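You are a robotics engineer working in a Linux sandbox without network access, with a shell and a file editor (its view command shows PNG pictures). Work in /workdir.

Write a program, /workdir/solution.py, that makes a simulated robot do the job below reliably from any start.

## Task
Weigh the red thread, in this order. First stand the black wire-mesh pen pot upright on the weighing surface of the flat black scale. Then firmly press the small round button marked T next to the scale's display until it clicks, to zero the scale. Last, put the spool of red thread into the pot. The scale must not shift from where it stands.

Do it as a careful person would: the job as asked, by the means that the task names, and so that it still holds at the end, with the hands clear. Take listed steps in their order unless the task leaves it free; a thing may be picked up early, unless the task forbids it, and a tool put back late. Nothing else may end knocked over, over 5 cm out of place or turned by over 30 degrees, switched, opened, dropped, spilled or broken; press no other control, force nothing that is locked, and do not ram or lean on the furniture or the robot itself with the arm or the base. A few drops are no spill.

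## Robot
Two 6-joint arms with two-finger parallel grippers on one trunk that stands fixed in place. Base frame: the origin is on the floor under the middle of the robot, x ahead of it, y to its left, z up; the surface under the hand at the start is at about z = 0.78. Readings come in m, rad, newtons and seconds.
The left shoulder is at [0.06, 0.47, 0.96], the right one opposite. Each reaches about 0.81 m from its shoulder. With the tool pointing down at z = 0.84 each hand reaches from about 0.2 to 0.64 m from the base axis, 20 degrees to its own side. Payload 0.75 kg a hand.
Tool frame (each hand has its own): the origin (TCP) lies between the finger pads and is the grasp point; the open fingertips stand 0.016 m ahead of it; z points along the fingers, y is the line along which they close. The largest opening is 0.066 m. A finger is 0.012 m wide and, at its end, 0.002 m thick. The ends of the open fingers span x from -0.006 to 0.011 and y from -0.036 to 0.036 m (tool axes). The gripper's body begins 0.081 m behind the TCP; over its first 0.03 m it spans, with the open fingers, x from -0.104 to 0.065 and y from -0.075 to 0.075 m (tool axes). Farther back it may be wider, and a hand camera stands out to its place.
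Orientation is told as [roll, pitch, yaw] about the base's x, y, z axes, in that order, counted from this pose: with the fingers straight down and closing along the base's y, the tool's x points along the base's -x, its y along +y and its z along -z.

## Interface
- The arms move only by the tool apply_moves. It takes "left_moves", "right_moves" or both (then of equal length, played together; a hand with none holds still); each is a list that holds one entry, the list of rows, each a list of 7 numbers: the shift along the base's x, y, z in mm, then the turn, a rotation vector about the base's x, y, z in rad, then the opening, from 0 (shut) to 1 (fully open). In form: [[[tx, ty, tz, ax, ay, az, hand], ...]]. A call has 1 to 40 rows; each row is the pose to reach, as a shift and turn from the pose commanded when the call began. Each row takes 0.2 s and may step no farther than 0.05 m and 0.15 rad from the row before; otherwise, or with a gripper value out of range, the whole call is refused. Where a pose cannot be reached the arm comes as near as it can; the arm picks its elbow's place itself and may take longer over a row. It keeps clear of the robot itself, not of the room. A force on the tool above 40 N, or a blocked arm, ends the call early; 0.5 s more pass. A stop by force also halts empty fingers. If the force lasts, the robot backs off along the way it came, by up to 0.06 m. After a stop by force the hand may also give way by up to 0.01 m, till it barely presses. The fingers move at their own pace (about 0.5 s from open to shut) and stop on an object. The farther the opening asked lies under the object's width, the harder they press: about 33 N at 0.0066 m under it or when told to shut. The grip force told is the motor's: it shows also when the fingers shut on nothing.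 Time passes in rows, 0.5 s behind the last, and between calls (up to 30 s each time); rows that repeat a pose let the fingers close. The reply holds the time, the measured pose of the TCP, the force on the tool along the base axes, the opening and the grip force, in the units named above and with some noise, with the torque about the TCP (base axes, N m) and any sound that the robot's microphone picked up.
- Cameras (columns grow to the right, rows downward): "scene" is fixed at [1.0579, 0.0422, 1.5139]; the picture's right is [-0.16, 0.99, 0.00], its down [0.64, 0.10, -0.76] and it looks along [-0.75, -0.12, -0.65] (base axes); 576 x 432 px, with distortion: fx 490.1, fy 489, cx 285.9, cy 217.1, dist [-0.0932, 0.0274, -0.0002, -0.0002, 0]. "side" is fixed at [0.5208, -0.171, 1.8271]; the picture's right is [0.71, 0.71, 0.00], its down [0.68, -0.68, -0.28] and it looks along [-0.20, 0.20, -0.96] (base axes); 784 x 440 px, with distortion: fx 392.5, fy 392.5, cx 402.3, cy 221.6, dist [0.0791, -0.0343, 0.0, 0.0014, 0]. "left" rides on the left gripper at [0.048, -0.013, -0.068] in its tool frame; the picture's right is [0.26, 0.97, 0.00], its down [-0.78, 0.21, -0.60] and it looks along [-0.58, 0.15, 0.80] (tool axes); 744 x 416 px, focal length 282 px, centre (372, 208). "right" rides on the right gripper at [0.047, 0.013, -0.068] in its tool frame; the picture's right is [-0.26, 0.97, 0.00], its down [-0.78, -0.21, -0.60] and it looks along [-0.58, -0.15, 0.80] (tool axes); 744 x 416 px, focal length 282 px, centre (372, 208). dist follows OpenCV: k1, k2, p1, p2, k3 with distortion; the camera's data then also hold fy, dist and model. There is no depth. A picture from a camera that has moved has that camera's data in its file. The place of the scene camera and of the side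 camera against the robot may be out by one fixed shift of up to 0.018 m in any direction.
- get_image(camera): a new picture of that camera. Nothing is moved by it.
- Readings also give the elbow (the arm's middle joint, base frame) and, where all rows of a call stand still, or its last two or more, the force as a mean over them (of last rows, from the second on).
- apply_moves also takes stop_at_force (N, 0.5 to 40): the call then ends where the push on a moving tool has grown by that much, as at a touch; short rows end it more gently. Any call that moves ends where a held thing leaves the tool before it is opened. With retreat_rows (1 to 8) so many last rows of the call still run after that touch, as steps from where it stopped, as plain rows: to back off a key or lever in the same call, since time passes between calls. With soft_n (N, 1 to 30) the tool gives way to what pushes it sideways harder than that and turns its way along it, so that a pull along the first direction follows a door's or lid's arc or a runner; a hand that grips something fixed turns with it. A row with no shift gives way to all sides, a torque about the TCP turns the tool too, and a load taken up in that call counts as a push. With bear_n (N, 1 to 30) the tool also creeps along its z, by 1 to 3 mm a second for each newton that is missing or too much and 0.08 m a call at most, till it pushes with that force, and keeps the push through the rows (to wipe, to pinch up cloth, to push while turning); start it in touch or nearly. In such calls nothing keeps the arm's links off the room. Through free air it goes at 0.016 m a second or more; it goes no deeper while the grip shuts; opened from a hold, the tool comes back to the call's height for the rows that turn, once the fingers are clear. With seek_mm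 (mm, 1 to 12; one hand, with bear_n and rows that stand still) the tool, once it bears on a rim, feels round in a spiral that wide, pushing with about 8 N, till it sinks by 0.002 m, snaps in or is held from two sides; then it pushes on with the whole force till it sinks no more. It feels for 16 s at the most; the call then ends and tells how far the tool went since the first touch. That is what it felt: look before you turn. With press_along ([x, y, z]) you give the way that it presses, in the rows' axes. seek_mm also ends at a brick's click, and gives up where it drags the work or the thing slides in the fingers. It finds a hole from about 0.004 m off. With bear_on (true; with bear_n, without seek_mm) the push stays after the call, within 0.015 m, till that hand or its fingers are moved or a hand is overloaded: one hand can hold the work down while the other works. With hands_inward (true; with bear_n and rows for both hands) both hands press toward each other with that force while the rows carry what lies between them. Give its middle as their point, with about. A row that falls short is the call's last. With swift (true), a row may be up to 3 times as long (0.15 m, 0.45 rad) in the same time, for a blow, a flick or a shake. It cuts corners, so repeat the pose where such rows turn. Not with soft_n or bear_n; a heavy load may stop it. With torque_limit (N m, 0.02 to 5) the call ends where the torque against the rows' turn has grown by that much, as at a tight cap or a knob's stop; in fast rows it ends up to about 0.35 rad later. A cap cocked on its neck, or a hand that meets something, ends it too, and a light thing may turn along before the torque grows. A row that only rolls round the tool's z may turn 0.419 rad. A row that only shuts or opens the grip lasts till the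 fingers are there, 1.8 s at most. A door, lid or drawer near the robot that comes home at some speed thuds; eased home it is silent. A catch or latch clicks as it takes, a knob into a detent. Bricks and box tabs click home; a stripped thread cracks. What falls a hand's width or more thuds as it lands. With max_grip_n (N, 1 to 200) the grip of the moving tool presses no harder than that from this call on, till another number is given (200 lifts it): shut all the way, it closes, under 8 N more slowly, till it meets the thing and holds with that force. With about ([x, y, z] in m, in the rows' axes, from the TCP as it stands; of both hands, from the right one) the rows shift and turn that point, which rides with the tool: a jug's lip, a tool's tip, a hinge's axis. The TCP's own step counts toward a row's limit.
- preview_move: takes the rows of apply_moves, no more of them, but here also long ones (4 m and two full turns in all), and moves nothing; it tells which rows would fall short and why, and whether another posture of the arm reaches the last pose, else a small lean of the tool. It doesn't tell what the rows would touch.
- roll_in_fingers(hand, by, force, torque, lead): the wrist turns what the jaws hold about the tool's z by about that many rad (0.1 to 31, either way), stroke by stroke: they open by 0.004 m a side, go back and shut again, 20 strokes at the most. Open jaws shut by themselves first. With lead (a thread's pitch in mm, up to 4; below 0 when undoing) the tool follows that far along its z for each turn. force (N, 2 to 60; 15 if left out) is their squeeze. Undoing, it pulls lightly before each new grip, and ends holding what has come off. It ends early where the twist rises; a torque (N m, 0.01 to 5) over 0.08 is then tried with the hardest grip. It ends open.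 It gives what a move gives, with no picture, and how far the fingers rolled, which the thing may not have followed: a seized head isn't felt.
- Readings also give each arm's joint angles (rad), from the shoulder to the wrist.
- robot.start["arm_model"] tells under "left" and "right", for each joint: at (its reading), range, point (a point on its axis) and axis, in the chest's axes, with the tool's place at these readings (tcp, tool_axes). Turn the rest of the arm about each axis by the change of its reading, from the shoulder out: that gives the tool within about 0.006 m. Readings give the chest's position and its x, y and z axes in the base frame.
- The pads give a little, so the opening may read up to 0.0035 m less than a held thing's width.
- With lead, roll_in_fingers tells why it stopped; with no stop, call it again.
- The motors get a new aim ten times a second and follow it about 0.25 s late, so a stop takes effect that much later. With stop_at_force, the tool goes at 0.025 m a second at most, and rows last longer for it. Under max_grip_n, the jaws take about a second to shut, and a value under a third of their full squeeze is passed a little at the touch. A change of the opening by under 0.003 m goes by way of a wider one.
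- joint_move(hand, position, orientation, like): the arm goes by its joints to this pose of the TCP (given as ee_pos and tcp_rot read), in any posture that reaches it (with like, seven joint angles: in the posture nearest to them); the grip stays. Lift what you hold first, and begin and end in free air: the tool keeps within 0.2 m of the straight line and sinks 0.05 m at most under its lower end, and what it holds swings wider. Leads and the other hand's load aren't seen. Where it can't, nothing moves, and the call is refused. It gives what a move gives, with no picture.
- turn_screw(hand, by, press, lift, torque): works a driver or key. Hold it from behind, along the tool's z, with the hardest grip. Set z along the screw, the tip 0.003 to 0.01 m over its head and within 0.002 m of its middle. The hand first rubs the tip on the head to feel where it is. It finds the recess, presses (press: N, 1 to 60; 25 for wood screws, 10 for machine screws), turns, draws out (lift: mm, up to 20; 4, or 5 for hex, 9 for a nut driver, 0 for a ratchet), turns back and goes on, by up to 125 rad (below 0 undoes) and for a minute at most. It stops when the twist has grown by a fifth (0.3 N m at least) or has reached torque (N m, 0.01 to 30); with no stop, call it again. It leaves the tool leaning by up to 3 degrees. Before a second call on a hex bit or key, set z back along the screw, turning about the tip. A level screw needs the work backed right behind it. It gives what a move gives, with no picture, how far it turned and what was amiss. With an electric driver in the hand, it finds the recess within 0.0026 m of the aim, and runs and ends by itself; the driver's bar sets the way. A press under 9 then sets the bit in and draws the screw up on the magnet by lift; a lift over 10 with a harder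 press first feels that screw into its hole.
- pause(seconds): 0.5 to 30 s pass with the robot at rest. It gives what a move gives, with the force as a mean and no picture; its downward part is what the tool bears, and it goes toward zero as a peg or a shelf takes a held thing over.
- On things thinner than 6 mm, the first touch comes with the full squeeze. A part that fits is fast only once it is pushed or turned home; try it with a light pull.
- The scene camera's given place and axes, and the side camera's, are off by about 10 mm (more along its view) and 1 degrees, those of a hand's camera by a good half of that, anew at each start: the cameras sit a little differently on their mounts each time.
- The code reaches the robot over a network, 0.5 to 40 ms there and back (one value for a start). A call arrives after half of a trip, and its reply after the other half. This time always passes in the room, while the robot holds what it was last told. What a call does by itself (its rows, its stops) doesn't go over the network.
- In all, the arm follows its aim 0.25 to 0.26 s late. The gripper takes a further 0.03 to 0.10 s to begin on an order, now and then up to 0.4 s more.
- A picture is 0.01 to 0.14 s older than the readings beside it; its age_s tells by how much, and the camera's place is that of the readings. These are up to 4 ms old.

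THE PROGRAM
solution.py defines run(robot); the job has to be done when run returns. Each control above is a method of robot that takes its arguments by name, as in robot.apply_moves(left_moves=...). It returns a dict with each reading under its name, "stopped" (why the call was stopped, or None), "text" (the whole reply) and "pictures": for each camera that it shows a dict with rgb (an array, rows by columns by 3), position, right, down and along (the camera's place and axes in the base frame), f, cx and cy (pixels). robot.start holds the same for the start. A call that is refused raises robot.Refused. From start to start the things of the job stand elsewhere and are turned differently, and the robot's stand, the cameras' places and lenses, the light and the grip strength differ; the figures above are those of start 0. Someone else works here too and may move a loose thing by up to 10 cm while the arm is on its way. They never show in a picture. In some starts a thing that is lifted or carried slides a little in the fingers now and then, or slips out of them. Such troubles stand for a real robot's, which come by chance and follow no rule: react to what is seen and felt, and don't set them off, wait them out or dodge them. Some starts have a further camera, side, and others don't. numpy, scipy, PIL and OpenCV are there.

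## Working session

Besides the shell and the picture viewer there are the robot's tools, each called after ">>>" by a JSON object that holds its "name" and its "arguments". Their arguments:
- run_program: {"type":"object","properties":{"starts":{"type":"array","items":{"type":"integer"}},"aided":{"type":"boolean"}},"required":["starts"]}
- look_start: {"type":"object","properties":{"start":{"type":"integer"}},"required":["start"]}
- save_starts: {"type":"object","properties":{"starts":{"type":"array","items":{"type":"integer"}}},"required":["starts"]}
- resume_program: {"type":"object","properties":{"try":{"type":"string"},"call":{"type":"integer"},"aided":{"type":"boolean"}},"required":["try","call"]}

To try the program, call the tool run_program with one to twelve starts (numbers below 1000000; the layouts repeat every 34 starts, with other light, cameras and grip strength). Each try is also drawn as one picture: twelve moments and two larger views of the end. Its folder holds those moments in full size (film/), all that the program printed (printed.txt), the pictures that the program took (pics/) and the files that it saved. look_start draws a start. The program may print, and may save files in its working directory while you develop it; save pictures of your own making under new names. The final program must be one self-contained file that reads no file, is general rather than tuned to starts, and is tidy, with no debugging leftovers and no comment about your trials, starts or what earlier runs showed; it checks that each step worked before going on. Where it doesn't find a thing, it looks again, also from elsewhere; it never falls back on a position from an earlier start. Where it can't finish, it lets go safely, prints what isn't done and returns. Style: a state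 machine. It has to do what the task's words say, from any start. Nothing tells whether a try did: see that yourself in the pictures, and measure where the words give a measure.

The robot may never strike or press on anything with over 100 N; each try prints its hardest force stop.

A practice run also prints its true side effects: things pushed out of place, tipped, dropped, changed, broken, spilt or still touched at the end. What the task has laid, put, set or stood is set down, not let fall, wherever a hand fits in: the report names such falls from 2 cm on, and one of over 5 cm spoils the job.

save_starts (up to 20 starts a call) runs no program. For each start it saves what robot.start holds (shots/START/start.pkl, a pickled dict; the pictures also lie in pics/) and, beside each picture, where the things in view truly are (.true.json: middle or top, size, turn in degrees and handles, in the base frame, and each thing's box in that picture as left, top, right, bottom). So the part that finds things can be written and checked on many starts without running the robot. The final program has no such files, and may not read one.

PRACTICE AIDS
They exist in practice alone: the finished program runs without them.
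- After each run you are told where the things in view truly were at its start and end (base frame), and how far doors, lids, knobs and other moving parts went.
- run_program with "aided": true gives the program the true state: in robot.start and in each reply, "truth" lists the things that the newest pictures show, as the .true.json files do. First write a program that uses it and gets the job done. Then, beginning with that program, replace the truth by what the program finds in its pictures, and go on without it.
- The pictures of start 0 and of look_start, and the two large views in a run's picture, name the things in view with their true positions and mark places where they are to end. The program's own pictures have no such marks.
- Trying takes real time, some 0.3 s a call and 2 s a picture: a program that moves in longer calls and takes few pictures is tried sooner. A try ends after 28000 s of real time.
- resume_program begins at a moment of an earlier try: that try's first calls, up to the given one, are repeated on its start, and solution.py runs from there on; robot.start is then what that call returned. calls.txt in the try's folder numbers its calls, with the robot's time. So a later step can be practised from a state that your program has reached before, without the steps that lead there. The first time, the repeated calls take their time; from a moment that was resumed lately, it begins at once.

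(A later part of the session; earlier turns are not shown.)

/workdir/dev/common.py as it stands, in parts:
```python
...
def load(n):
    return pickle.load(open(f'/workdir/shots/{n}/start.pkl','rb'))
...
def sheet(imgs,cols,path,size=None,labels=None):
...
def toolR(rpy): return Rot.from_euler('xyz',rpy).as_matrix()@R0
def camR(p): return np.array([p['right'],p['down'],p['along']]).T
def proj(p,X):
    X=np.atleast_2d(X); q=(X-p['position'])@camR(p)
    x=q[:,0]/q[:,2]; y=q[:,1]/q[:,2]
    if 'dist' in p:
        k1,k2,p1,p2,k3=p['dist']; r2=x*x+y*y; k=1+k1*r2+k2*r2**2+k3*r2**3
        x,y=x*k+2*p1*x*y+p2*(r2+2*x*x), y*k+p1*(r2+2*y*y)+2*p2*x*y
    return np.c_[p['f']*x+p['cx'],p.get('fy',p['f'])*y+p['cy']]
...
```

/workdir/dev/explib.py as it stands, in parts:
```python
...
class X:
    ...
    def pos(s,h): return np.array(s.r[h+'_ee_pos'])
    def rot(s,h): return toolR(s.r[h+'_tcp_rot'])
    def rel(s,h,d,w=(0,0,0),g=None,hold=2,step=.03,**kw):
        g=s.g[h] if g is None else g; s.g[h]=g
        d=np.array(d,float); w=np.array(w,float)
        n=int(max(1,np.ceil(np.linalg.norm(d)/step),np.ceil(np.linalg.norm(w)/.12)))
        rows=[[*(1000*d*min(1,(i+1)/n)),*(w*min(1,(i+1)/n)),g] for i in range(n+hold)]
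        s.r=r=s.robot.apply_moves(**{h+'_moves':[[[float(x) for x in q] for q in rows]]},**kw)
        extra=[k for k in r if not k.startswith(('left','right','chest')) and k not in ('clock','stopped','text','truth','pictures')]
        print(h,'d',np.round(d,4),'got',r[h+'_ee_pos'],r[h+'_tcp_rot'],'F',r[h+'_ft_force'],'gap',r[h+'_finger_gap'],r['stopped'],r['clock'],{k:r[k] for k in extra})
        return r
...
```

>>> {"name": "run_program", "arguments": {"starts": [4,5,7,10,16,19], "aided": true}}

```text
start 4: the program ran to its end; ended at 94 s after 77 calls; force stops 0; side effects: none; picture: runs/004_start4/film.png
truly, at the start (base frame, m): pen pot middle [0.432, 0.026, 0.829], turned 71.0 degrees; parcel scale pan top [0.483, -0.214, 0.798], turned -90.0 degrees; parcel scale tare button middle [0.379, -0.269, 0.799], slid to -0.0 (shut 0.0, open 0.002); thread spool middle [0.53, -0.347, 0.801], turned 121.0 degrees; parcel scale middle [0.465, -0.214, 0.789], turned -90.0 degrees; thread spool middle [0.385, -0.444, 0.801], turned -90.0 degrees; pack of black mini mesh middle [0.711, -0.31, 0.877]
truly, at the end (base frame, m): pen pot middle [0.432, 0.026, 0.829], turned 71.0 degrees; parcel scale pan top [0.483, -0.214, 0.798], turned -90.0 degrees; parcel scale tare button middle [0.379, -0.269, 0.799], slid to -0.0 (shut 0.0, open 0.002); thread spool middle [0.446, -0.342, 0.801], turned 118.0 degrees; parcel scale middle [0.465, -0.214, 0.789], turned -90.0 degrees; pack of black mini mesh middle [0.711, -0.31, 0.877]; thread spool middle [0.385, -0.444, 0.801], turned -90.0 degrees; pack of navy mini mesh middle [0.794, -0.32, 0.88]; small wicker basket middle [0.778, -0.337, 0.867], turned -92.0 degrees; pack of white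 mini mesh middle [0.82, -0.352, 0.887]; pack of beige mini mesh middle [0.844, -0.365, 0.882]
truly, parts that move: parcel scale tare button slides from 0 (shut) to 2 (open) mm: -0 at the start, -0 to -0 on the way, -0 at the end; front flap of the cork carton turns from 0 (shut) to 110 (open) degrees: 78 at the start, 78 to 78 on the way, 78 at the end; left flap of the cork carton turns from 0 (shut) to 110 (open) degrees: 104 at the start, 104 to 104 on the way, 104 at the end
3] gap 0.0661 None 57.9 {}
right d [ 0.0022  0.0016 -0.0032] got [0.4192, -0.2422, 0.9856] [-0.002, -0.269, 0.568] F [0.4, 1.0, -2.0] gap 0.0661 None 59.0 {}
right d [ 0.0458  0.0282 -0.0266] got [0.4656, -0.2153, 0.9644] [0.01, -0.021, 1.147] F [-14.3, -10.6, -3.1] gap 0.0661 None 61.2 {}
right d [-0.0006  0.0013 -0.0054] got [0.4653, -0.2132, 0.9603] [-0.002, -0.002, 1.171] F [-15.3, -9.6, -4.1] gap 0.0661 None 62.4 {}
right d [-0.0003 -0.0008 -0.0013] got [0.4656, -0.2142, 0.9591] [-0.01, 0.0, -0.025] F [-8.6, -5.2, -0.9] gap 0.0661 None 65.6 {}
right d [-0.0006  0.0002 -0.0001] got [0.4656, -0.2126, 0.9584] [-0.002, 0.001, -0.037] F [3.7, 2.8, 4.4] gap 0.0661 None 66.7 {}
right d [-0.0724 -0.0468 -0.0222] got [0.3925, -0.2601, 0.9298] [0.009, -0.501, 0.555] F [10.6, 8.9, -1.8] gap 0.0661 None 69.1 {}
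right d [0.0007 0.0007 0.0064] got [0.3924, -0.2603, 0.9352] [0.007, -0.515, 0.56] F [10.1, 6.4, -3.6] gap 0.0661 None 70.3 {}
right d [-0.0134 -0.0087  0.0138] got [0.3788, -0.2702, 0.9581] [-0.005, -0.031, 0.562] F [-10.8, -8.4, -3.2] gap 0.0661 None 72.2 {}
right d [ 0.0002  0.0012 -0.0091] got [0.3785, -0.2687, 0.9491] [0.002, -0.002, 0.562] F [-10.6, -7.6, -2.3] gap 0.0661 None 73.4 {}
right d [-0.0214 -0.0141 -0.0535] got [0.3567, -0.2817, 0.8897] [0.0, -0.237, 0.562] F [10.9, 5.8, -2.0] gap 0.0661 None 75.0 {}
right d [ 0.0004 -0.0011  0.0059] got [0.3566, -0.282, 0.8943] [0.002, -0.258, 0.562] F [10.0, 7.8, -4.2] gap 0.0661 None 76.1 {}
right d [ 0.0115  0.0061 -0.047 ] got [0.3689, -0.2754, 0.8572] [-0.004, -0.293, 0.567] F [0.7, 1.6, 5.6] gap 0.0661 None 77.5 {}
right d [-0.0008 -0.0005 -0.0099] got [0.3661, -0.2777, 0.8455] [0.0, -0.258, 0.564] F [-9.3, -6.5, 1.6] gap 0.0661 None 78.7 {}
right d [0.0129 0.0087 0.1035] got [0.3808, -0.2683, 0.9476] [-0.01, -0.007, -0.632] F [-11.0, -7.0, -2.4] gap 0.0661 None 81.9 {}
right d [-0.0018 -0.0007  0.0014] got [0.3807, -0.2683, 0.9476] [-0.005, 0.005, -0.644] F [1.3, 1.3, 1.9] gap 0.0661 None 83.0 {}
right d [-0.0017 -0.0007  0.0014] got [0.3787, -0.2715, 0.949] [0.03, -0.002, 1.754] F [-1.2, -2.1, 0.2] gap 0.0661 None 88.2 {}
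right d [0.0003 0.0025 0.    ] got [0.3803, -0.2678, 0.9472] [0.007, 0.002, 1.77] F [8.2, 4.2, 2.4] gap 0.0661 None 89.3 {}
right d [0.0847 0.0538 0.0918] got [0.465, -0.2132, 1.0416] [-0.021, 0.005, 0.564] F [-17.1, -11.5, -8.0] gap 0.0661 None 92.5 {}
right d [ 0.     -0.0008 -0.0026] got [0.4654, -0.2118, 1.041] [-0.002, 0.001, 0.564] F [1.7, 2.0, 6.8] gap 0.0661 None 93.7 {}

start 5: the program ran to its end; ended at 93 s after 77 calls; force stops 0; side effects: none; picture: runs/004_start5/film.png
truly, at the start (base frame, m): pen pot middle [0.428, 0.137, 0.829], turned -72.0 degrees; parcel scale pan top [0.483, -0.086, 0.798], turned -90.0 degrees; parcel scale tare button middle [0.379, -0.141, 0.799], slid to -0.0 (shut 0.0, open 0.002); thread spool middle [0.513, -0.281, 0.801], turned 47.0 degrees; parcel scale middle [0.465, -0.086, 0.789], turned -90.0 degrees; thread spool middle [0.385, -0.316, 0.801], turned -90.0 degrees; pack of black mini mesh middle [0.711, -0.16, 0.877]
truly, at the end (base frame, m): pen pot middle [0.428, 0.137, 0.829], turned -72.0 degrees; parcel scale pan top [0.483, -0.086, 0.798], turned -90.0 degrees; parcel scale tare button middle [0.379, -0.141, 0.799], slid to -0.0 (shut 0.0, open 0.002); thread spool middle [0.513, -0.281, 0.801], turned 47.0 degrees; parcel scale middle [0.465, -0.086, 0.789], turned -90.0 degrees; pack of black mini mesh middle [0.711, -0.16, 0.877]; thread spool middle [0.385, -0.316, 0.801], turned -90.0 degrees; small wicker basket middle [0.778, -0.187, 0.867], turned -92.0 degrees; pack of navy mini mesh middle [0.794, -0.17, 0.88]; pack of white mini mesh middle [0.82, -0.202, 0.887]; pack of beige mini mesh middle [0.844, -0.215, 0.882]
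truly, parts that move: parcel scale tare button slides from 0 (shut) to 2 (open) mm: -0 at the start, -0 to -0 on the way, -0 at the end; front flap of the cork carton turns from 0 (shut) to 110 (open) degrees: 78 at the start, 78 to 78 on the way, 78 at the end; left flap of the cork carton turns from 0 (shut) to 110 (open) degrees: 104 at the start, 104 to 104 on the way, 104 at the end
 57.3 {}
right d [-0.0002 -0.001   0.0185] got [0.4282, -0.1208, 0.9824] [-0.002, -0.263, 0.758] F [14.4, 13.9, 1.3] gap 0.0658 None 58.4 {}
right d [ 0.0325  0.0307 -0.0235] got [0.4583, -0.0922, 0.9733] [-0.01, -0.063, 1.356] F [-18.9, -17.2, -7.1] gap 0.0658 None 60.6 {}
right d [ 0.0024  0.0021 -0.0144] got [0.4611, -0.091, 0.9592] [-0.019, -0.031, 1.358] F [-18.8, -18.6, -5.6] gap 0.0658 None 61.7 {}
right d [-0.0004  0.0009 -0.0003] got [0.4611, -0.0887, 0.9583] [0.0, -0.021, 0.16] F [-13.0, -13.1, -2.8] gap 0.0658 None 64.7 {}
right d [-0.0004 -0.0014  0.0006] got [0.4597, -0.0892, 0.9422] [0.001, -0.005, 0.161] F [19.9, 19.6, 3.8] gap 0.0658 None 65.8 {}
right d [-0.0564 -0.0553 -0.006 ] got [0.403, -0.1445, 0.9429] [0.031, -0.522, 0.752] F [11.0, 12.5, -0.2] gap 0.0658 None 68.2 {}
right d [ 0.0003  0.     -0.0067] got [0.4041, -0.1459, 0.9398] [0.005, -0.536, 0.757] F [7.8, 6.1, -0.3] gap 0.0658 None 69.4 {}
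right d [-0.0251  0.0049  0.0092] got [0.3789, -0.1426, 0.9577] [-0.004, -0.017, 0.807] F [-11.3, -12.3, -3.4] gap 0.0658 None 71.3 {}
right d [ 0.0001  0.0016 -0.0087] got [0.3781, -0.14, 0.949] [0.002, -0.002, 0.799] F [-12.1, -11.9, -3.4] gap 0.0658 None 72.5 {}
right d [-0.0171 -0.0196 -0.0534] got [0.361, -0.1592, 0.8849] [-0.002, -0.232, 0.803] F [12.2, 12.2, -3.0] gap 0.0658 None 74.1 {}
right d [-0.     -0.0004  0.0107] got [0.3606, -0.1599, 0.8959] [0.002, -0.264, 0.801] F [10.3, 12.1, -2.6] gap 0.0658 None 75.2 {}
right d [ 0.0094  0.0096 -0.0486] got [0.3702, -0.1495, 0.8613] [0.002, -0.29, 0.805] F [-1.5, -2.4, 5.2] gap 0.0658 None 76.6 {}
right d [-0.0002 -0.0008 -0.014 ] got [0.3698, -0.1518, 0.8449] [-0.003, -0.257, 0.796] F [-9.3, -9.3, 1.8] gap 0.0658 None 77.7 {}
right d [0.0092 0.0108 0.1041] got [0.379, -0.14, 0.9485] [-0.018, -0.01, -0.398] F [-12.6, -12.9, -3.2] gap 0.0658 None 80.9 {}
right d [ 0.     -0.001   0.0005] got [0.3802, -0.1396, 0.9452] [-0.004, 0.0, -0.398] F [5.9, 7.0, 4.5] gap 0.0658 None 82.0 {}
right d [-0.0012 -0.0014  0.0038] got [0.3787, -0.143, 0.9519] [0.035, -0.001, 1.991] F [-7.5, -8.7, -2.3] gap 0.0658 None 87.0 {}
right d [ 0.0003  0.002  -0.0029] got [0.3805, -0.1402, 0.9471] [0.011, 0.004, 2.005] F [4.8, 4.8, 3.4] gap 0.0658 None 88.2 {}
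right d [0.0655 0.0362 0.0905] got [0.4446, -0.1021, 1.0383] [-0.022, -0.098, 0.768] F [-17.7, -16.0, -9.6] gap 0.0658 None 91.4 {}
right d [ 0.0014 -0.0019 -0.0007] got [0.4464, -0.1027, 1.0382] [-0.005, -0.1, 0.759] F [0.2, 1.6, 4.1] gap 0.0658 None 92.5 {}

start 7: the program ran to its end; ended at 92 s after 77 calls; force stops 0; side effects: none; picture: runs/004_start7/film.png
truly, at the start (base frame, m): pen pot middle [0.409, 0.083, 0.829], turned 122.0 degrees; parcel scale pan top [0.483, -0.148, 0.798], turned -90.0 degrees; parcel scale tare button middle [0.379, -0.203, 0.799], slid to -0.0 (shut 0.0, open 0.002); thread spool middle [0.446, -0.481, 0.801], turned 95.0 degrees; parcel scale middle [0.465, -0.148, 0.789], turned -90.0 degrees; thread spool middle [0.385, -0.378, 0.801], turned -90.0 degrees; pack of black mini mesh middle [0.711, -0.36, 0.877]
truly, at the end (base frame, m): pen pot middle [0.409, 0.083, 0.829], turned 122.0 degrees; parcel scale pan top [0.483, -0.148, 0.798], turned -90.0 degrees; parcel scale tare button middle [0.379, -0.203, 0.799], slid to -0.0 (shut 0.0, open 0.002); thread spool middle [0.446, -0.481, 0.801], turned 95.0 degrees; parcel scale middle [0.465, -0.148, 0.789], turned -90.0 degrees; thread spool middle [0.385, -0.378, 0.801], turned -90.0 degrees; pack of black mini mesh middle [0.711, -0.36, 0.877]; pack of navy mini mesh middle [0.794, -0.37, 0.88]; small wicker basket middle [0.778, -0.387, 0.867], turned -92.0 degrees
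truly, parts that move: parcel scale tare button slides from 0 (shut) to 2 (open) mm: -0 at the start, -0 to -0 on the way, -0 at the end; front flap of the cork carton turns from 0 (shut) to 110 (open) degrees: 78 at the start, 78 to 78 on the way, 78 at the end
4] gap 0.0659 None 56.9 {}
right d [ 0.0004 -0.0001  0.0164] got [0.4237, -0.18, 0.9795] [0.0, -0.257, 0.675] F [5.4, 4.6, -4.7] gap 0.0659 None 58.0 {}
right d [ 0.0413  0.032  -0.0205] got [0.4639, -0.1492, 0.9735] [0.01, -0.038, 1.267] F [-18.0, -14.9, -5.0] gap 0.0659 None 60.1 {}
right d [ 0.0011  0.0012 -0.0145] got [0.4656, -0.1478, 0.9607] [0.003, -0.002, 1.277] F [-13.0, -10.1, -1.9] gap 0.0659 None 61.2 {}
right d [-0.0006 -0.0002 -0.0017] got [0.4655, -0.1481, 0.958] [-0.019, 0.003, 0.072] F [-12.6, -10.4, -2.2] gap 0.0659 None 64.4 {}
right d [-0.0005  0.0001  0.001 ] got [0.4653, -0.1459, 0.9558] [-0.003, 0.007, 0.07] F [8.4, 7.7, 5.4] gap 0.0659 None 65.5 {}
right d [-0.0668 -0.055  -0.0196] got [0.398, -0.2016, 0.9306] [0.012, -0.505, 0.665] F [11.9, 11.3, -1.9] gap 0.0659 None 67.9 {}
right d [0.0005 0.0007 0.0056] got [0.399, -0.2024, 0.9355] [0.0, -0.517, 0.676] F [11.6, 8.3, -1.8] gap 0.0659 None 69.0 {}
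right d [-0.02   -0.0006  0.0135] got [0.3772, -0.2042, 0.9604] [-0.003, -0.029, 0.698] F [-11.4, -10.2, -4.8] gap 0.0659 None 70.9 {}
right d [ 0.0018  0.0012 -0.0114] got [0.3786, -0.2027, 0.9487] [-0.004, -0.006, 0.7] F [-12.3, -10.2, -2.9] gap 0.0659 None 72.0 {}
right d [-0.0194 -0.0169 -0.0531] got [0.3595, -0.2184, 0.8865] [0.007, -0.23, 0.698] F [12.0, 10.5, -2.5] gap 0.0659 None 73.6 {}
right d [-0.0003 -0.0012  0.0091] got [0.3594, -0.2201, 0.8958] [0.002, -0.263, 0.692] F [12.9, 9.2, -2.5] gap 0.0659 None 74.7 {}
right d [ 0.0097  0.0088 -0.0485] got [0.3707, -0.2096, 0.86] [0.0, -0.3, 0.7] F [1.9, 1.3, 6.5] gap 0.0659 None 76.1 {}
right d [-0.0016 -0.0017 -0.0127] got [0.367, -0.2146, 0.8443] [-0.005, -0.251, 0.693] F [-8.8, -9.0, 2.1] gap 0.0659 None 77.2 {}
right d [0.012  0.0116 0.1047] got [0.3789, -0.2009, 0.9483] [-0.007, -0.012, -0.49] F [-12.0, -10.1, -3.2] gap 0.0659 None 80.3 {}
right d [ 0.0001 -0.0021  0.0007] got [0.3799, -0.2023, 0.9484] [-0.004, 0.002, -0.51] F [-6.9, -5.1, -0.5] gap 0.0659 None 81.5 {}
right d [-0.0009 -0.0007  0.0006] got [0.3789, -0.2041, 0.9491] [0.027, 0.005, 1.883] F [-4.8, -4.1, 1.9] gap 0.0659 None 86.6 {}
right d [ 0.0001  0.0011 -0.0001] got [0.3817, -0.2016, 0.9466] [0.006, -0.002, 1.906] F [7.0, 4.4, 2.1] gap 0.0659 None 88.0 {}
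right d [0.0765 0.0482 0.0922] got [0.4559, -0.152, 1.0401] [-0.019, -0.023, 0.679] F [-20.0, -16.7, -10.7] gap 0.0659 None 91.1 {}
right d [ 0.0023 -0.0014 -0.0013] got [0.4603, -0.153, 1.0389] [0.0, -0.035, 0.667] F [6.6, 6.6, 6.3] gap 0.0659 None 92.2 {}

start 10: the program ran to its end; ended at 92 s after 77 calls; force stops 0; side effects: none; picture: runs/004_start10/film.png
truly, at the start (base frame, m): pen pot middle [0.5, 0.105, 0.829], turned 130.0 degrees; parcel scale pan top [0.402, -0.091, 0.798], turned -88.0 degrees; parcel scale tare button middle [0.3, -0.151, 0.799], slid to -0.0 (shut 0.0, open 0.002); thread spool middle [0.402, -0.331, 0.801], turned 84.0 degrees; parcel scale middle [0.384, -0.092, 0.789], turned -88.0 degrees; thread spool middle [0.35, -0.28, 0.801], turned -90.0 degrees; pack of black mini mesh middle [0.711, -0.31, 0.877]
truly, at the end (base frame, m): pen pot middle [0.5, 0.105, 0.829], turned 130.0 degrees; parcel scale pan top [0.402, -0.091, 0.798], turned -88.0 degrees; parcel scale tare button middle [0.3, -0.151, 0.799], slid to -0.0 (shut 0.0, open 0.002); thread spool middle [0.402, -0.331, 0.801], turned 84.0 degrees; parcel scale middle [0.384, -0.092, 0.789], turned -88.0 degrees; thread spool middle [0.35, -0.28, 0.801], turned -90.0 degrees; pack of black mini mesh middle [0.711, -0.31, 0.877]
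truly, parts that move: parcel scale tare button slides from 0 (shut) to 2 (open) mm: -0 at the start, -0 to -0 on the way, -0 at the end
.0658 None 56.7 {}
right d [ 0.0001 -0.0007  0.0132] got [0.3496, -0.1309, 0.9808] [0.0, -0.26, 0.867] F [8.2, 6.7, -3.5] gap 0.0658 None 57.8 {}
right d [ 0.0344  0.0389 -0.0218] got [0.3831, -0.0944, 0.9752] [0.007, -0.033, 1.452] F [-14.1, -16.9, -4.8] gap 0.0658 None 59.9 {}
right d [ 0.0009  0.0024 -0.0162] got [0.3836, -0.0929, 0.9588] [0.003, 0.002, 1.466] F [-8.9, -10.4, -2.0] gap 0.0658 None 61.1 {}
right d [0.0004 0.0009 0.0002] got [0.3849, -0.0897, 0.9584] [-0.021, -0.002, 0.269] F [-13.9, -16.3, -4.6] gap 0.0658 None 64.2 {}
right d [-0.0009 -0.0023  0.0006] got [0.3841, -0.0899, 0.9541] [-0.007, 0.009, 0.262] F [7.8, 9.7, 4.0] gap 0.0658 None 65.3 {}
right d [-0.0554 -0.0666 -0.0179] got [0.3284, -0.1568, 0.9318] [0.012, -0.509, 0.861] F [8.9, 11.9, -1.4] gap 0.0658 None 67.7 {}
right d [0.0003 0.0003 0.0044] got [0.3288, -0.1573, 0.9368] [0.007, -0.52, 0.864] F [8.0, 8.4, -3.4] gap 0.0658 None 68.8 {}
right d [-0.0288  0.0063  0.0122] got [0.2991, -0.1538, 0.9584] [-0.004, -0.032, 0.922] F [-8.3, -12.7, -4.4] gap 0.0658 None 70.7 {}
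right d [ 0.0009  0.0028 -0.0094] got [0.3002, -0.1509, 0.9496] [0.0, 0.0, 0.927] F [-7.0, -9.2, -1.1] gap 0.0658 None 71.8 {}
right d [-0.0158 -0.0208 -0.054 ] got [0.2841, -0.1715, 0.8861] [-0.004, -0.231, 0.925] F [8.9, 11.0, -2.6] gap 0.0658 None 73.4 {}
right d [ 0.0003 -0.0002  0.0095] got [0.2839, -0.1704, 0.8958] [0.001, -0.262, 0.932] F [6.2, 11.1, -3.3] gap 0.0658 None 74.5 {}
right d [ 0.0083  0.0091 -0.0485] got [0.2949, -0.1619, 0.8596] [0.002, -0.299, 0.927] F [1.5, 2.7, 7.0] gap 0.0658 None 75.8 {}
right d [-0.0027  0.0006 -0.0123] got [0.2912, -0.1642, 0.8449] [0.004, -0.251, 0.918] F [-6.2, -12.2, 1.4] gap 0.0658 None 76.9 {}
right d [0.0088 0.0132 0.1041] got [0.2964, -0.1493, 0.9474] [-0.018, -0.007, -0.263] F [-8.0, -11.6, -4.3] gap 0.0658 None 80.1 {}
right d [ 0.0036 -0.0017  0.0016] got [0.3017, -0.1504, 0.9476] [-0.002, 0.002, -0.283] F [-3.4, -3.3, -1.4] gap 0.0658 None 81.2 {}
right d [-0.0017 -0.0006  0.0014] got [0.3008, -0.1503, 0.951] [0.032, -0.002, 2.119] F [-8.5, -12.0, -3.6] gap 0.0658 None 86.3 {}
right d [-0.0008 -0.0007 -0.002 ] got [0.3021, -0.1494, 0.9453] [0.012, 0.005, 2.131] F [9.0, 8.2, 3.0] gap 0.0658 None 87.4 {}
right d [0.0819 0.0574 0.0937] got [0.3814, -0.0909, 1.0404] [-0.026, 0.005, 0.873] F [-15.8, -18.0, -9.8] gap 0.0658 None 90.6 {}
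right d [ 0.0026 -0.0011 -0.0014] got [0.386, -0.0918, 1.0393] [-0.002, -0.002, 0.857] F [4.8, 6.6, 6.7] gap 0.0658 None 91.7 {}

start 16: the program ran to its end; ended at 92 s after 77 calls; force stops 0; side effects: none; picture: runs/004_start16/film.png
truly, at the start (base frame, m): pen pot middle [0.448, 0.167, 0.829], turned -39.0 degrees; parcel scale pan top [0.414, -0.076, 0.798], turned -107.0 degrees; parcel scale tare button middle [0.299, -0.098, 0.799], slid to -0.0 (shut 0.0, open 0.002); thread spool middle [0.433, -0.301, 0.801], turned 33.0 degrees; parcel scale middle [0.397, -0.071, 0.789], turned -107.0 degrees; thread spool middle [0.301, -0.28, 0.801], turned -90.0 degrees
truly, at the end (base frame, m): pen pot middle [0.448, 0.167, 0.829], turned -39.0 degrees; parcel scale pan top [0.414, -0.076, 0.798], turned -107.0 degrees; parcel scale tare button middle [0.299, -0.098, 0.799], slid to -0.0 (shut 0.0, open 0.002); thread spool middle [0.433, -0.301, 0.801], turned 33.0 degrees; parcel scale middle [0.397, -0.071, 0.789], turned -107.0 degrees; thread spool middle [0.301, -0.28, 0.801], turned -90.0 degrees; pack of black mini mesh middle [0.711, -0.31, 0.877]
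truly, parts that move: parcel scale tare button slides from 0 (shut) to 2 (open) mm: -0 at the start, -0 to -0 on the way, -0 at the end
 0.0657 None 56.9 {}
right d [ 0.0018 -0.002   0.0162] got [0.3618, -0.1094, 0.9825] [0.002, -0.269, 0.869] F [5.9, 7.5, -2.8] gap 0.0657 None 58.0 {}
right d [ 0.0352  0.0384 -0.0235] got [0.3963, -0.0766, 0.9707] [0.009, -0.026, 1.463] F [-17.2, -21.0, -7.5] gap 0.0657 None 60.2 {}
right d [ 0.0007  0.0056 -0.0117] got [0.3986, -0.0716, 0.9589] [-0.002, 0.0, 1.475] F [-16.2, -20.7, -6.3] gap 0.0657 None 61.3 {}
right d [-0.0016  0.0006  0.0001] got [0.3976, -0.0693, 0.9586] [-0.016, -0.002, 0.269] F [-2.7, -3.2, 2.4] gap 0.0657 None 64.4 {}
right d [-0.0006 -0.0017  0.0004] got [0.3966, -0.0694, 0.956] [-0.005, 0.009, 0.269] F [8.9, 11.0, 6.0] gap 0.0657 None 65.5 {}
right d [-0.0544 -0.0665 -0.0198] got [0.342, -0.1366, 0.9304] [0.007, -0.505, 0.873] F [10.8, 13.4, -0.9] gap 0.0657 None 67.9 {}
right d [0.0002 0.0007 0.0058] got [0.3434, -0.1367, 0.9367] [0.004, -0.527, 0.866] F [12.2, 12.0, -1.2] gap 0.0657 None 69.0 {}
right d [-0.0444  0.0387  0.0123] got [0.298, -0.1012, 0.9595] [0.0, -0.026, 0.998] F [-9.2, -15.4, -4.8] gap 0.0657 None 71.0 {}
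right d [ 0.001   0.0032 -0.0105] got [0.2984, -0.0968, 0.949] [0.002, 0.003, 1.004] F [-9.7, -16.2, -4.9] gap 0.0657 None 72.1 {}
right d [-0.0134 -0.023  -0.0534] got [0.2863, -0.1186, 0.8865] [0.002, -0.237, 1.0] F [9.0, 15.7, -3.2] gap 0.0657 None 73.6 {}
right d [-0.0013 -0.0012  0.0091] got [0.2856, -0.12, 0.8956] [0.002, -0.261, 1.0] F [9.5, 14.5, -0.6] gap 0.0657 None 74.8 {}
right d [ 0.0064  0.0111 -0.0483] got [0.2929, -0.1076, 0.8617] [0.002, -0.297, 1.0] F [1.8, 1.8, 5.9] gap 0.0657 None 76.1 {}
right d [-0.0009 -0.0013 -0.0144] got [0.2911, -0.1111, 0.8444] [-0.005, -0.259, 1.0] F [-1.4, -3.7, 5.9] gap 0.0657 None 77.2 {}
right d [0.0079 0.0131 0.1046] got [0.2958, -0.0972, 0.9456] [-0.017, -0.004, -0.194] F [-10.8, -15.2, -3.3] gap 0.0657 None 80.4 {}
right d [ 0.0032 -0.0008  0.0034] got [0.2999, -0.0978, 0.9457] [-0.005, 0.003, -0.204] F [-2.0, -0.9, 0.4] gap 0.0657 None 81.5 {}
right d [-0.0009 -0.0002  0.0033] got [0.2992, -0.099, 0.9531] [0.035, 0.0, 2.188] F [-9.4, -16.2, -4.3] gap 0.0657 None 86.6 {}
right d [-0.0002  0.001  -0.0041] got [0.3004, -0.0954, 0.9465] [0.005, -0.002, 2.202] F [6.4, 8.8, 4.3] gap 0.0657 None 87.8 {}
right d [0.091  0.0177 0.0923] got [0.3891, -0.0768, 1.0399] [-0.017, -0.019, 0.883] F [-19.0, -22.9, -12.0] gap 0.0657 None 91.1 {}
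right d [ 0.0023 -0.0009 -0.0011] got [0.3938, -0.0767, 1.0332] [-0.004, -0.026, 0.869] F [10.5, 14.4, 9.6] gap 0.0657 None 92.2 {}

start 19: the program ran to its end; ended at 91 s after 77 calls; force stops 0; side effects: none; picture: runs/004_start19/film.png
truly, at the start (base frame, m): pen pot middle [0.345, 0.176, 0.829], turned 30.0 degrees; parcel scale pan top [0.427, -0.073, 0.798], turned -57.0 degrees; parcel scale tare button middle [0.37, -0.176, 0.799], slid to -0.0 (shut 0.0, open 0.002); thread spool middle [0.495, -0.253, 0.801], turned 100.0 degrees; parcel scale middle [0.412, -0.083, 0.789], turned -57.0 degrees; thread spool middle [0.35, -0.28, 0.801], turned -90.0 degrees
truly, at the end (base frame, m): pen pot middle [0.345, 0.176, 0.829], turned 30.0 degrees; parcel scale pan top [0.427, -0.073, 0.798], turned -57.0 degrees; parcel scale tare button middle [0.37, -0.176, 0.799], slid to -0.0 (shut 0.0, open 0.002); thread spool middle [0.495, -0.253, 0.801], turned 100.0 degrees; parcel scale middle [0.412, -0.083, 0.789], turned -57.0 degrees; thread spool middle [0.35, -0.28, 0.801], turned -90.0 degrees; pack of black mini mesh middle [0.711, -0.31, 0.877]
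truly, parts that move: parcel scale tare button slides from 0 (shut) to 2 (open) mm: -0 at the start, -0 to -0 on the way, -0 at the end
6.5 {}
right d [0.0002 0.0005 0.0121] got [0.3768, -0.1216, 0.9806] [-0.004, -0.255, 0.834] F [8.9, 7.9, -0.2] gap 0.0657 None 57.6 {}
right d [ 0.0352  0.0386 -0.0216] got [0.4099, -0.0845, 0.9703] [0.012, -0.033, 1.428] F [-16.7, -18.8, -7.0] gap 0.0657 None 59.8 {}
right d [ 0.0021  0.0015 -0.0113] got [0.4125, -0.0834, 0.9598] [0.005, -0.002, 1.436] F [-15.9, -19.1, -6.0] gap 0.0657 None 60.9 {}
right d [-0.0005  0.0004 -0.0008] got [0.4121, -0.0822, 0.959] [-0.023, 0.002, 0.241] F [-15.6, -17.5, -5.6] gap 0.0657 None 64.0 {}
right d [-0.0001 -0.0008  0.    ] got [0.4116, -0.0805, 0.9542] [-0.011, 0.004, 0.231] F [9.8, 11.6, 4.8] gap 0.0657 None 65.1 {}
right d [-0.0568 -0.0654 -0.018 ] got [0.3559, -0.1466, 0.9348] [0.023, -0.51, 0.831] F [10.7, 11.3, 0.0] gap 0.0657 None 67.5 {}
right d [-0.0011  0.0007  0.0014] got [0.3551, -0.1478, 0.9351] [0.002, -0.52, 0.829] F [7.4, 7.3, -3.1] gap 0.0657 None 68.6 {}
right d [ 0.0149 -0.0282  0.0139] got [0.3679, -0.1758, 0.9574] [0.002, -0.023, 0.763] F [-12.3, -11.6, -4.8] gap 0.0657 None 70.5 {}
right d [ 0.0021 -0.0002 -0.0084] got [0.3696, -0.175, 0.9492] [0.002, 0.002, 0.759] F [-11.9, -10.5, -3.6] gap 0.0657 None 71.7 {}
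right d [-0.0184 -0.0188 -0.0536] got [0.3528, -0.1941, 0.8882] [-0.007, -0.241, 0.754] F [10.8, 10.3, -2.9] gap 0.0657 None 73.2 {}
right d [-0.0016  0.0003  0.0074] got [0.3507, -0.1934, 0.8955] [0.002, -0.264, 0.761] F [11.8, 9.6, -1.0] gap 0.0657 None 74.3 {}
right d [ 0.0099  0.0085 -0.0482] got [0.3598, -0.1846, 0.8576] [0.0, -0.285, 0.761] F [0.0, -0.1, 4.4] gap 0.0657 None 75.7 {}
right d [ 0.0008 -0.0003 -0.0103] got [0.3585, -0.186, 0.8457] [0.0, -0.262, 0.761] F [-5.6, -5.2, 4.0] gap 0.0657 None 76.8 {}
right d [0.0115 0.01   0.1033] got [0.371, -0.1775, 0.9484] [-0.014, -0.005, -0.436] F [-11.8, -10.7, -4.5] gap 0.0657 None 79.9 {}
right d [-0.001   0.0015  0.0006] got [0.3718, -0.175, 0.9481] [-0.003, -0.003, -0.445] F [-1.4, -0.5, 1.4] gap 0.0657 None 81.0 {}
right d [-0.0018 -0.001   0.0009] got [0.3704, -0.1763, 0.9491] [0.031, 0.003, 1.948] F [-5.2, -5.4, -0.6] gap 0.0657 None 86.2 {}
right d [-0.0004  0.0003 -0.0001] got [0.3707, -0.1744, 0.9432] [0.014, 0.005, 1.958] F [11.4, 9.8, 1.2] gap 0.0657 None 87.3 {}
right d [0.0354 0.0849 0.0956] got [0.4073, -0.0894, 1.0431] [-0.026, -0.024, 0.843] F [-17.7, -21.6, -11.8] gap 0.0657 None 90.2 {}
right d [-0.0012 -0.0001 -0.0043] got [0.4065, -0.0861, 1.0271] [-0.007, -0.017, 0.831] F [16.3, 19.0, 8.6] gap 0.0657 None 91.4 {}
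```

```bash
cd /workdir/dev; cat >> common.py <<'E'
def logs(pat):
    return {d.split('start')[-1]:pickle.load(open(d+'/log.pkl','rb')) for d in sorted(glob.glob('/workdir/runs/'+pat))}
def gam(im,g=.7): return (255*(im/255.)**g).astype(np.uint8)
E
python3 -c "
from common import *
L=logs('004_*')['5']
ids=[0,2,4,5,6,7,10,14,15,16,20,23]
sheet([gam(L[i]['pic']['rgb']) for i in ids],3,'../view/a.png',(600,336),[str(i)+L[i]['tag'] for i in ids])
"
```

```text
(no output)
```

View /workdir/view/a.png

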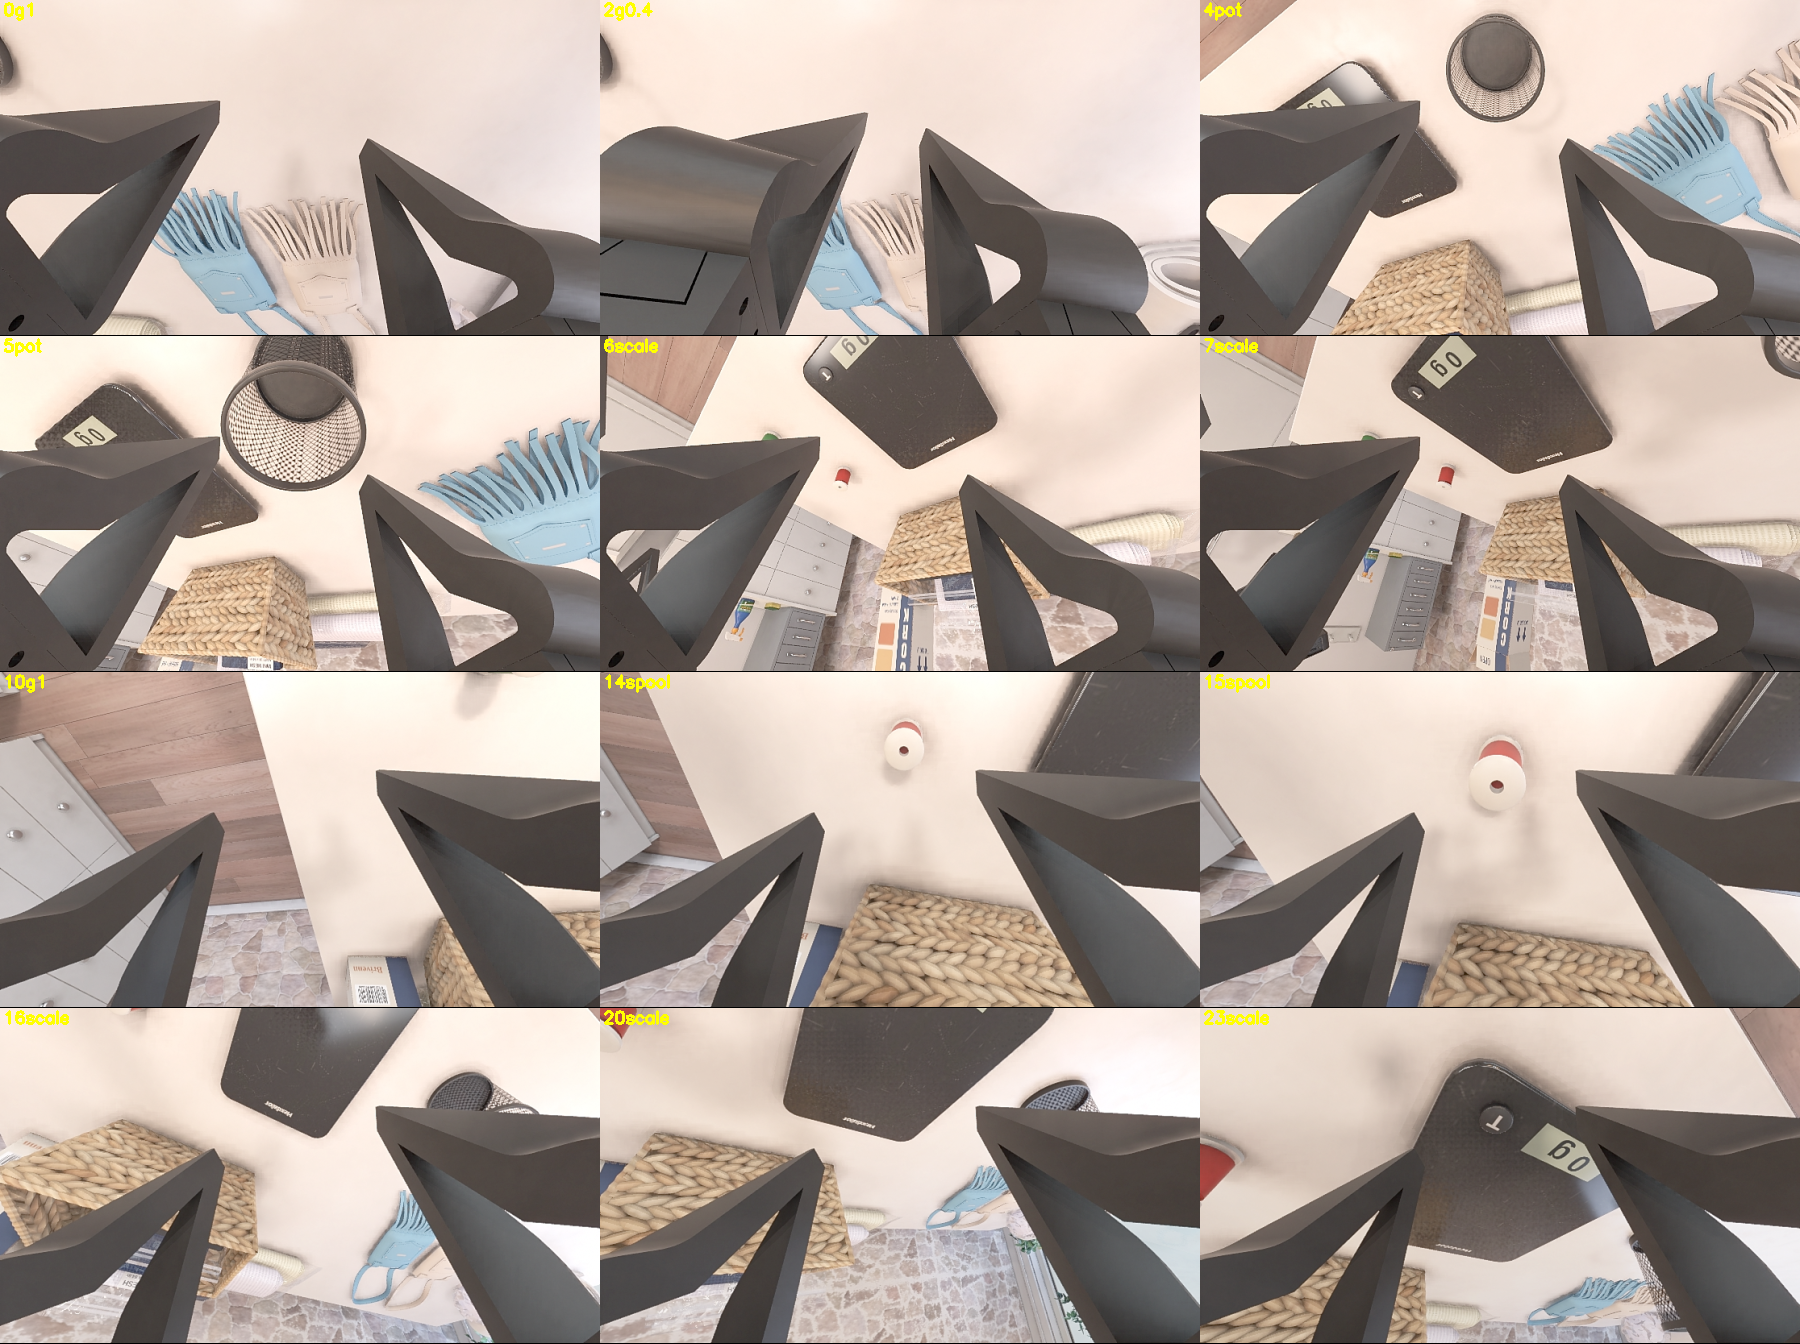

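```bash
cd /workdir/dev; cat > fing.py <<'E'
from common import *
from scipy.optimize import least_squares
from scipy.ndimage import map_coordinates
def nominal(h):
    s=1 if h=='right' else -1
    return np.array([.0475,.013*s,-.0682])
A=logs('004_*')
Rn={}
for h in ('left','right'):
    Rs=[];ts=[]
    for k,L in A.items():
        for e in L:
            if e['cam']==h:
                R=toolR(e['read'][h+'_tcp_rot']); Rs.append(R.T@camR(e['pic'])); ts.append(R.T@(e['pic']['position']-e['read'][h+'_ee_pos']))
    Rn[h]=Rot.from_matrix(Rs).mean().as_matrix(); print(h,np.mean(ts,0),np.std(ts,0),Rn[h].T.ravel())
def pj(h,m,X):
    R=Rn[h]@Rot.from_rotvec(m[3:]).as_matrix(); q=(X-nominal(h)-m[:3])@R
    return 281.6*q[:,:2]/q[:,2:]+[372,208]
def edges(g,gap,h):
    # g: xa xb ztip y0 thick slopeA slopeB slopeCx slopeCy slopeY
    xa,xb,zt,y0,th,sa,sb,cx,cy,sy=g; out=[]
    near=1 if h=='right' else -1
    for s in (1,-1):
        y=s*(gap/2+y0); l=np.linspace(.002,.03,15)
        out.append((np.c_[xb-sb*l,y+s*sy*l,zt-l],s,'B'))
        l=np.linspace(.002,.03,15)
        out.append((np.c_[xa+cx*l,y+s*(th+cy*l),zt-l],s,'C'))
        out.append((np.c_[np.linspace(xb+.002,xa-.002,6),np.full(6,y),np.full(6,zt)],s,'T'))
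    return out
def measure(G,u,inside,r):
    t=np.gradient(u,axis=0); t/=np.linalg.norm(t,axis=1)[:,None]; n=np.c_[-t[:,1],t[:,0]]
    n*=np.sign(((u-inside)*n).sum(1).mean())
    o=np.arange(-r,r+.01,.25); P=u[:,None]+o[None,:,None]*n[:,None]
    pr=map_coordinates(G,[P[...,1],P[...,0]],order=1,mode='nearest'); d=np.gradient(pr,axis=1)*4
    i=d.argmax(1); ok=(d.max(1)>12)&(u[:,0]>3)&(u[:,0]<740)&(u[:,1]<412)
    return u+o[i][:,None]*n,n,ok
g=np.array([.006,-.006,.016,0,.002,.2,.2,.2,.3,0])
sets=[(k,h,[e for e in L if e['cam']==h and e['tag'] in('g1','g0.7','g0.4')]) for k,L in A.items() for h in('left','right')]
Gs=[[cv2.GaussianBlur(e['pic']['rgb'].astype(np.float32).mean(2),(0,0),.8) for e in es] for _,_,es in sets]
# hand-picked start for one set
u=np.array([[264,175],[278,197],[467,121.5],[467,151]]); 
def r0(p):
    m=np.r_[p[:3],0,0,0]; X=np.array([[.006,-.034,.016],[-.006,-.033,.016],[.006,.034,.016],[-.006,.033,.016]])
    r=list((pj('right',m,X)-u).ravel())
    for s,b,c in((-1,(236,415),(124,257)),(1,(626,415),(744,134))):
        for X,q in ((np.array([[-.006,s*.033,.016],[-.006-p[3]*.03,s*.033,-.014]]),b),(np.array([[.006,s*.035,.016],[.006+p[4]*.03,s*(.035+p[5]*.03),-.014]]),c)):
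            v=pj('right',m,X); t=(v[1]-v[0])/np.linalg.norm(v[1]-v[0]); r.append(t[0]*(q[1]-v[0][1])-t[1]*(q[0]-v[0][0]))
    return r
f=least_squares(r0,[0,0,0,.2,.2,.3]); print(f.x,f.fun)
g[6:9]=f.x[3:6]
def coarse(h,G,gap):
    gx=cv2.Sobel(cv2.GaussianBlur(G,(0,0),2.5),-1,1,0);gy=cv2.Sobel(cv2.GaussianBlur(G,(0,0),2.5),-1,0,1);best=(-1e9,)
    E=edges(g,gap,h)
    for dx in np.arange(-.012,.0121,.001):
      for dy in np.arange(-.012,.0121,.001):
        for dz in np.arange(-.012,.0121,.003):
          m=np.array([dx,dy,dz,0,0,0]); sc=0
          for X,s,_ in E:
            u=pj(h,m,X); ins=pj(h,m,np.array([[0,s*(gap/2+.001),.004]]))[0]; t=u[-1]-u[0]; n=np.array([-t[1],t[0]])/np.linalg.norm(t); n*=np.sign((u.mean(0)-ins)@n)
            v=np.clip(u,0,[743,415]).astype(int); sc+=np.minimum(gx[v[:,1],v[:,0]]*n[0]+gy[v[:,1],v[:,0]]*n[1],60).sum()
          if sc>best[0]: best=(sc,m)
    return best[1]
M=np.array([coarse(h,Gs[i][0],es[0]['read'][h+'_finger_gap']) for i,(k,h,es) in enumerate(sets)])
for r in (10,6,4,2,2):
    obs=[]
    for i,(k,h,es) in enumerate(sets):
        for G,e in zip(Gs[i],es):
            gap=e['read'][h+'_finger_gap']
            for j,(X,s,nm) in enumerate(edges(g,gap,h)):
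                ins=pj(h,M[i],np.array([[0,s*(gap/2+.001),.004]]))[0]
                q,n,ok=measure(G,pj(h,M[i],X),ins,r)
                if gap<.05 and s==(1 if h=='right' else -1):
                    if nm=='C': ok[5:]=False
                    if nm=='T' and gap<.035: ok[:]=False
                obs.append((i,h,gap,j,q,n,ok))
    free=[0,1,3,4,6,7,8,9]
    def res(p):
        gg=g.copy(); gg[free]=p[:8]; MM=p[8:].reshape(-1,6); out=[]; cache={}
        for i,h,gap,j,q,n,ok in obs:
            if (h,gap) not in cache: cache[h,gap]=edges(gg,gap,h)
            out.append((((pj(h,MM[i],cache[h,gap][j][0])-q)*n).sum(1))[ok])
        return np.r_[np.concatenate(out),(MM/[.004,.004,.004,.007,.007,.007]).ravel()*.5,(gg[0]+gg[1])/.0001]
    f=least_squares(res,np.r_[g[free],M.ravel()],loss='soft_l1',f_scale=.5,x_scale='jac',max_nfev=10)
    g[free]=f.x[:8]; M=f.x[8:].reshape(-1,6); print(r,g,np.median(abs(f.fun)),np.percentile(abs(f.fun),90))
for (k,h,_),m in zip(sets,M): print(k,h,m[:3]*1000,np.degrees(m[3:]))
pickle.dump((g,{(k,h):m for (k,h,_),m in zip(sets,M)},Rn),open('fing.pkl','wb'))
ims=[]
for i in (2,3):
    k,h,es=sets[i]
    for e in (es[0],es[2]):
        im=cv2.resize(gam(e['pic']['rgb']),None,fx=2,fy=2)
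        for X,s,_ in edges(g,e['read'][h+'_finger_gap'],h):
            for u in pj(h,M[i],X): cv2.circle(im,tuple(int(a) for a in (u+.5)*2-.5),2,(0,255,0),-1)
        ims.append(im[150:650,250:1250])
sheet(ims,2,'../view/a.png',(800,400))
E
time python3 fing.py
```

```text
left [ 0.0475 -0.0126 -0.068 ] [0.0007 0.0008 0.0003] [ 0.2556  0.9668  0.0001 -0.7758  0.2052 -0.5966 -0.5768  0.1525  0.8025]
right [ 0.0475  0.0126 -0.0682] [0.0005 0.0005 0.0002] [-0.2564  0.9666 -0.0001 -0.7756 -0.2058 -0.5968 -0.5768 -0.1529  0.8024]
[-0.0061 -0.0019  0.001   0.133  -0.1184  1.332 ] [ 4.7923 -5.6029  9.0013  0.39   10.0448 -3.959   8.4033  3.0925 -8.4926 -0.     -9.4943 -0.    ]
10 [ 0.0058 -0.0055  0.016   0.0001  0.0003  0.2     0.2516 -0.0893  1.338   0.0621] 0.5816608451687242 2.4102081045283414
6 [ 0.0062 -0.0061  0.016  -0.0002 -0.0055  0.2     0.3435  0.1323  0.6698  0.0968] 0.2797010230668193 1.026672490840301
4 [ 0.0058 -0.0058  0.016  -0.0001 -0.0032  0.2     0.3388  0.1279  0.6822  0.0937] 0.22570528451629931 0.6517116903007463
2 [ 0.0048 -0.0048  0.016  -0.0001  0.0025  0.2     0.3492  0.2206  0.3865  0.0968] 0.18297688763855308 0.49608721998070654
2 [ 0.0049 -0.0049  0.016  -0.0001  0.0021  0.2     0.3529  0.2103  0.4141  0.0979] 0.190838980895392 0.46661899144569285
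10 left [-2.7737 -4.0707 -2.4043] [-0.2314 -0.3542 -0.0955]
10 right [-8.2801  0.0561  5.1463] [-0.2168 -0.3215  0.0835]
16 left [-5.4973  6.5625 15.0018] [0.0469 0.0858 0.1964]
16 right [-7.1766  2.9517 -3.2083] [-0.1675  0.769  -0.234 ]
19 left [ 0.0906 -2.25    4.5841] [ 0.2854 -0.0173  0.4359]
19 right [-6.8521 -3.9897  6.5576] [ 0.0382  0.0757 -0.3124]
4 left [ 0.5755  2.3863 -3.1633] [ 0.1952  0.3913 -0.0667]
4 right [-5.6954 -2.7437  8.366 ] [0.0323 0.2768 0.0076]
5 left [-1.0401  3.874  -6.8632] [-0.0488 -0.2423 -0.5217]
5 right [-6.8494  0.4551  1.7145] [ 0.181  -0.0248  0.4703]
7 left [-4.3895  3.6969 -3.164 ] [-0.4962 -0.3331 -0.0348]
7 right [-3.3234  3.0766 14.629 ] [ 0.0856 -0.2717  0.2485]
real	2m9.988s
user	2m12.589s
sys	0m0.514s
```

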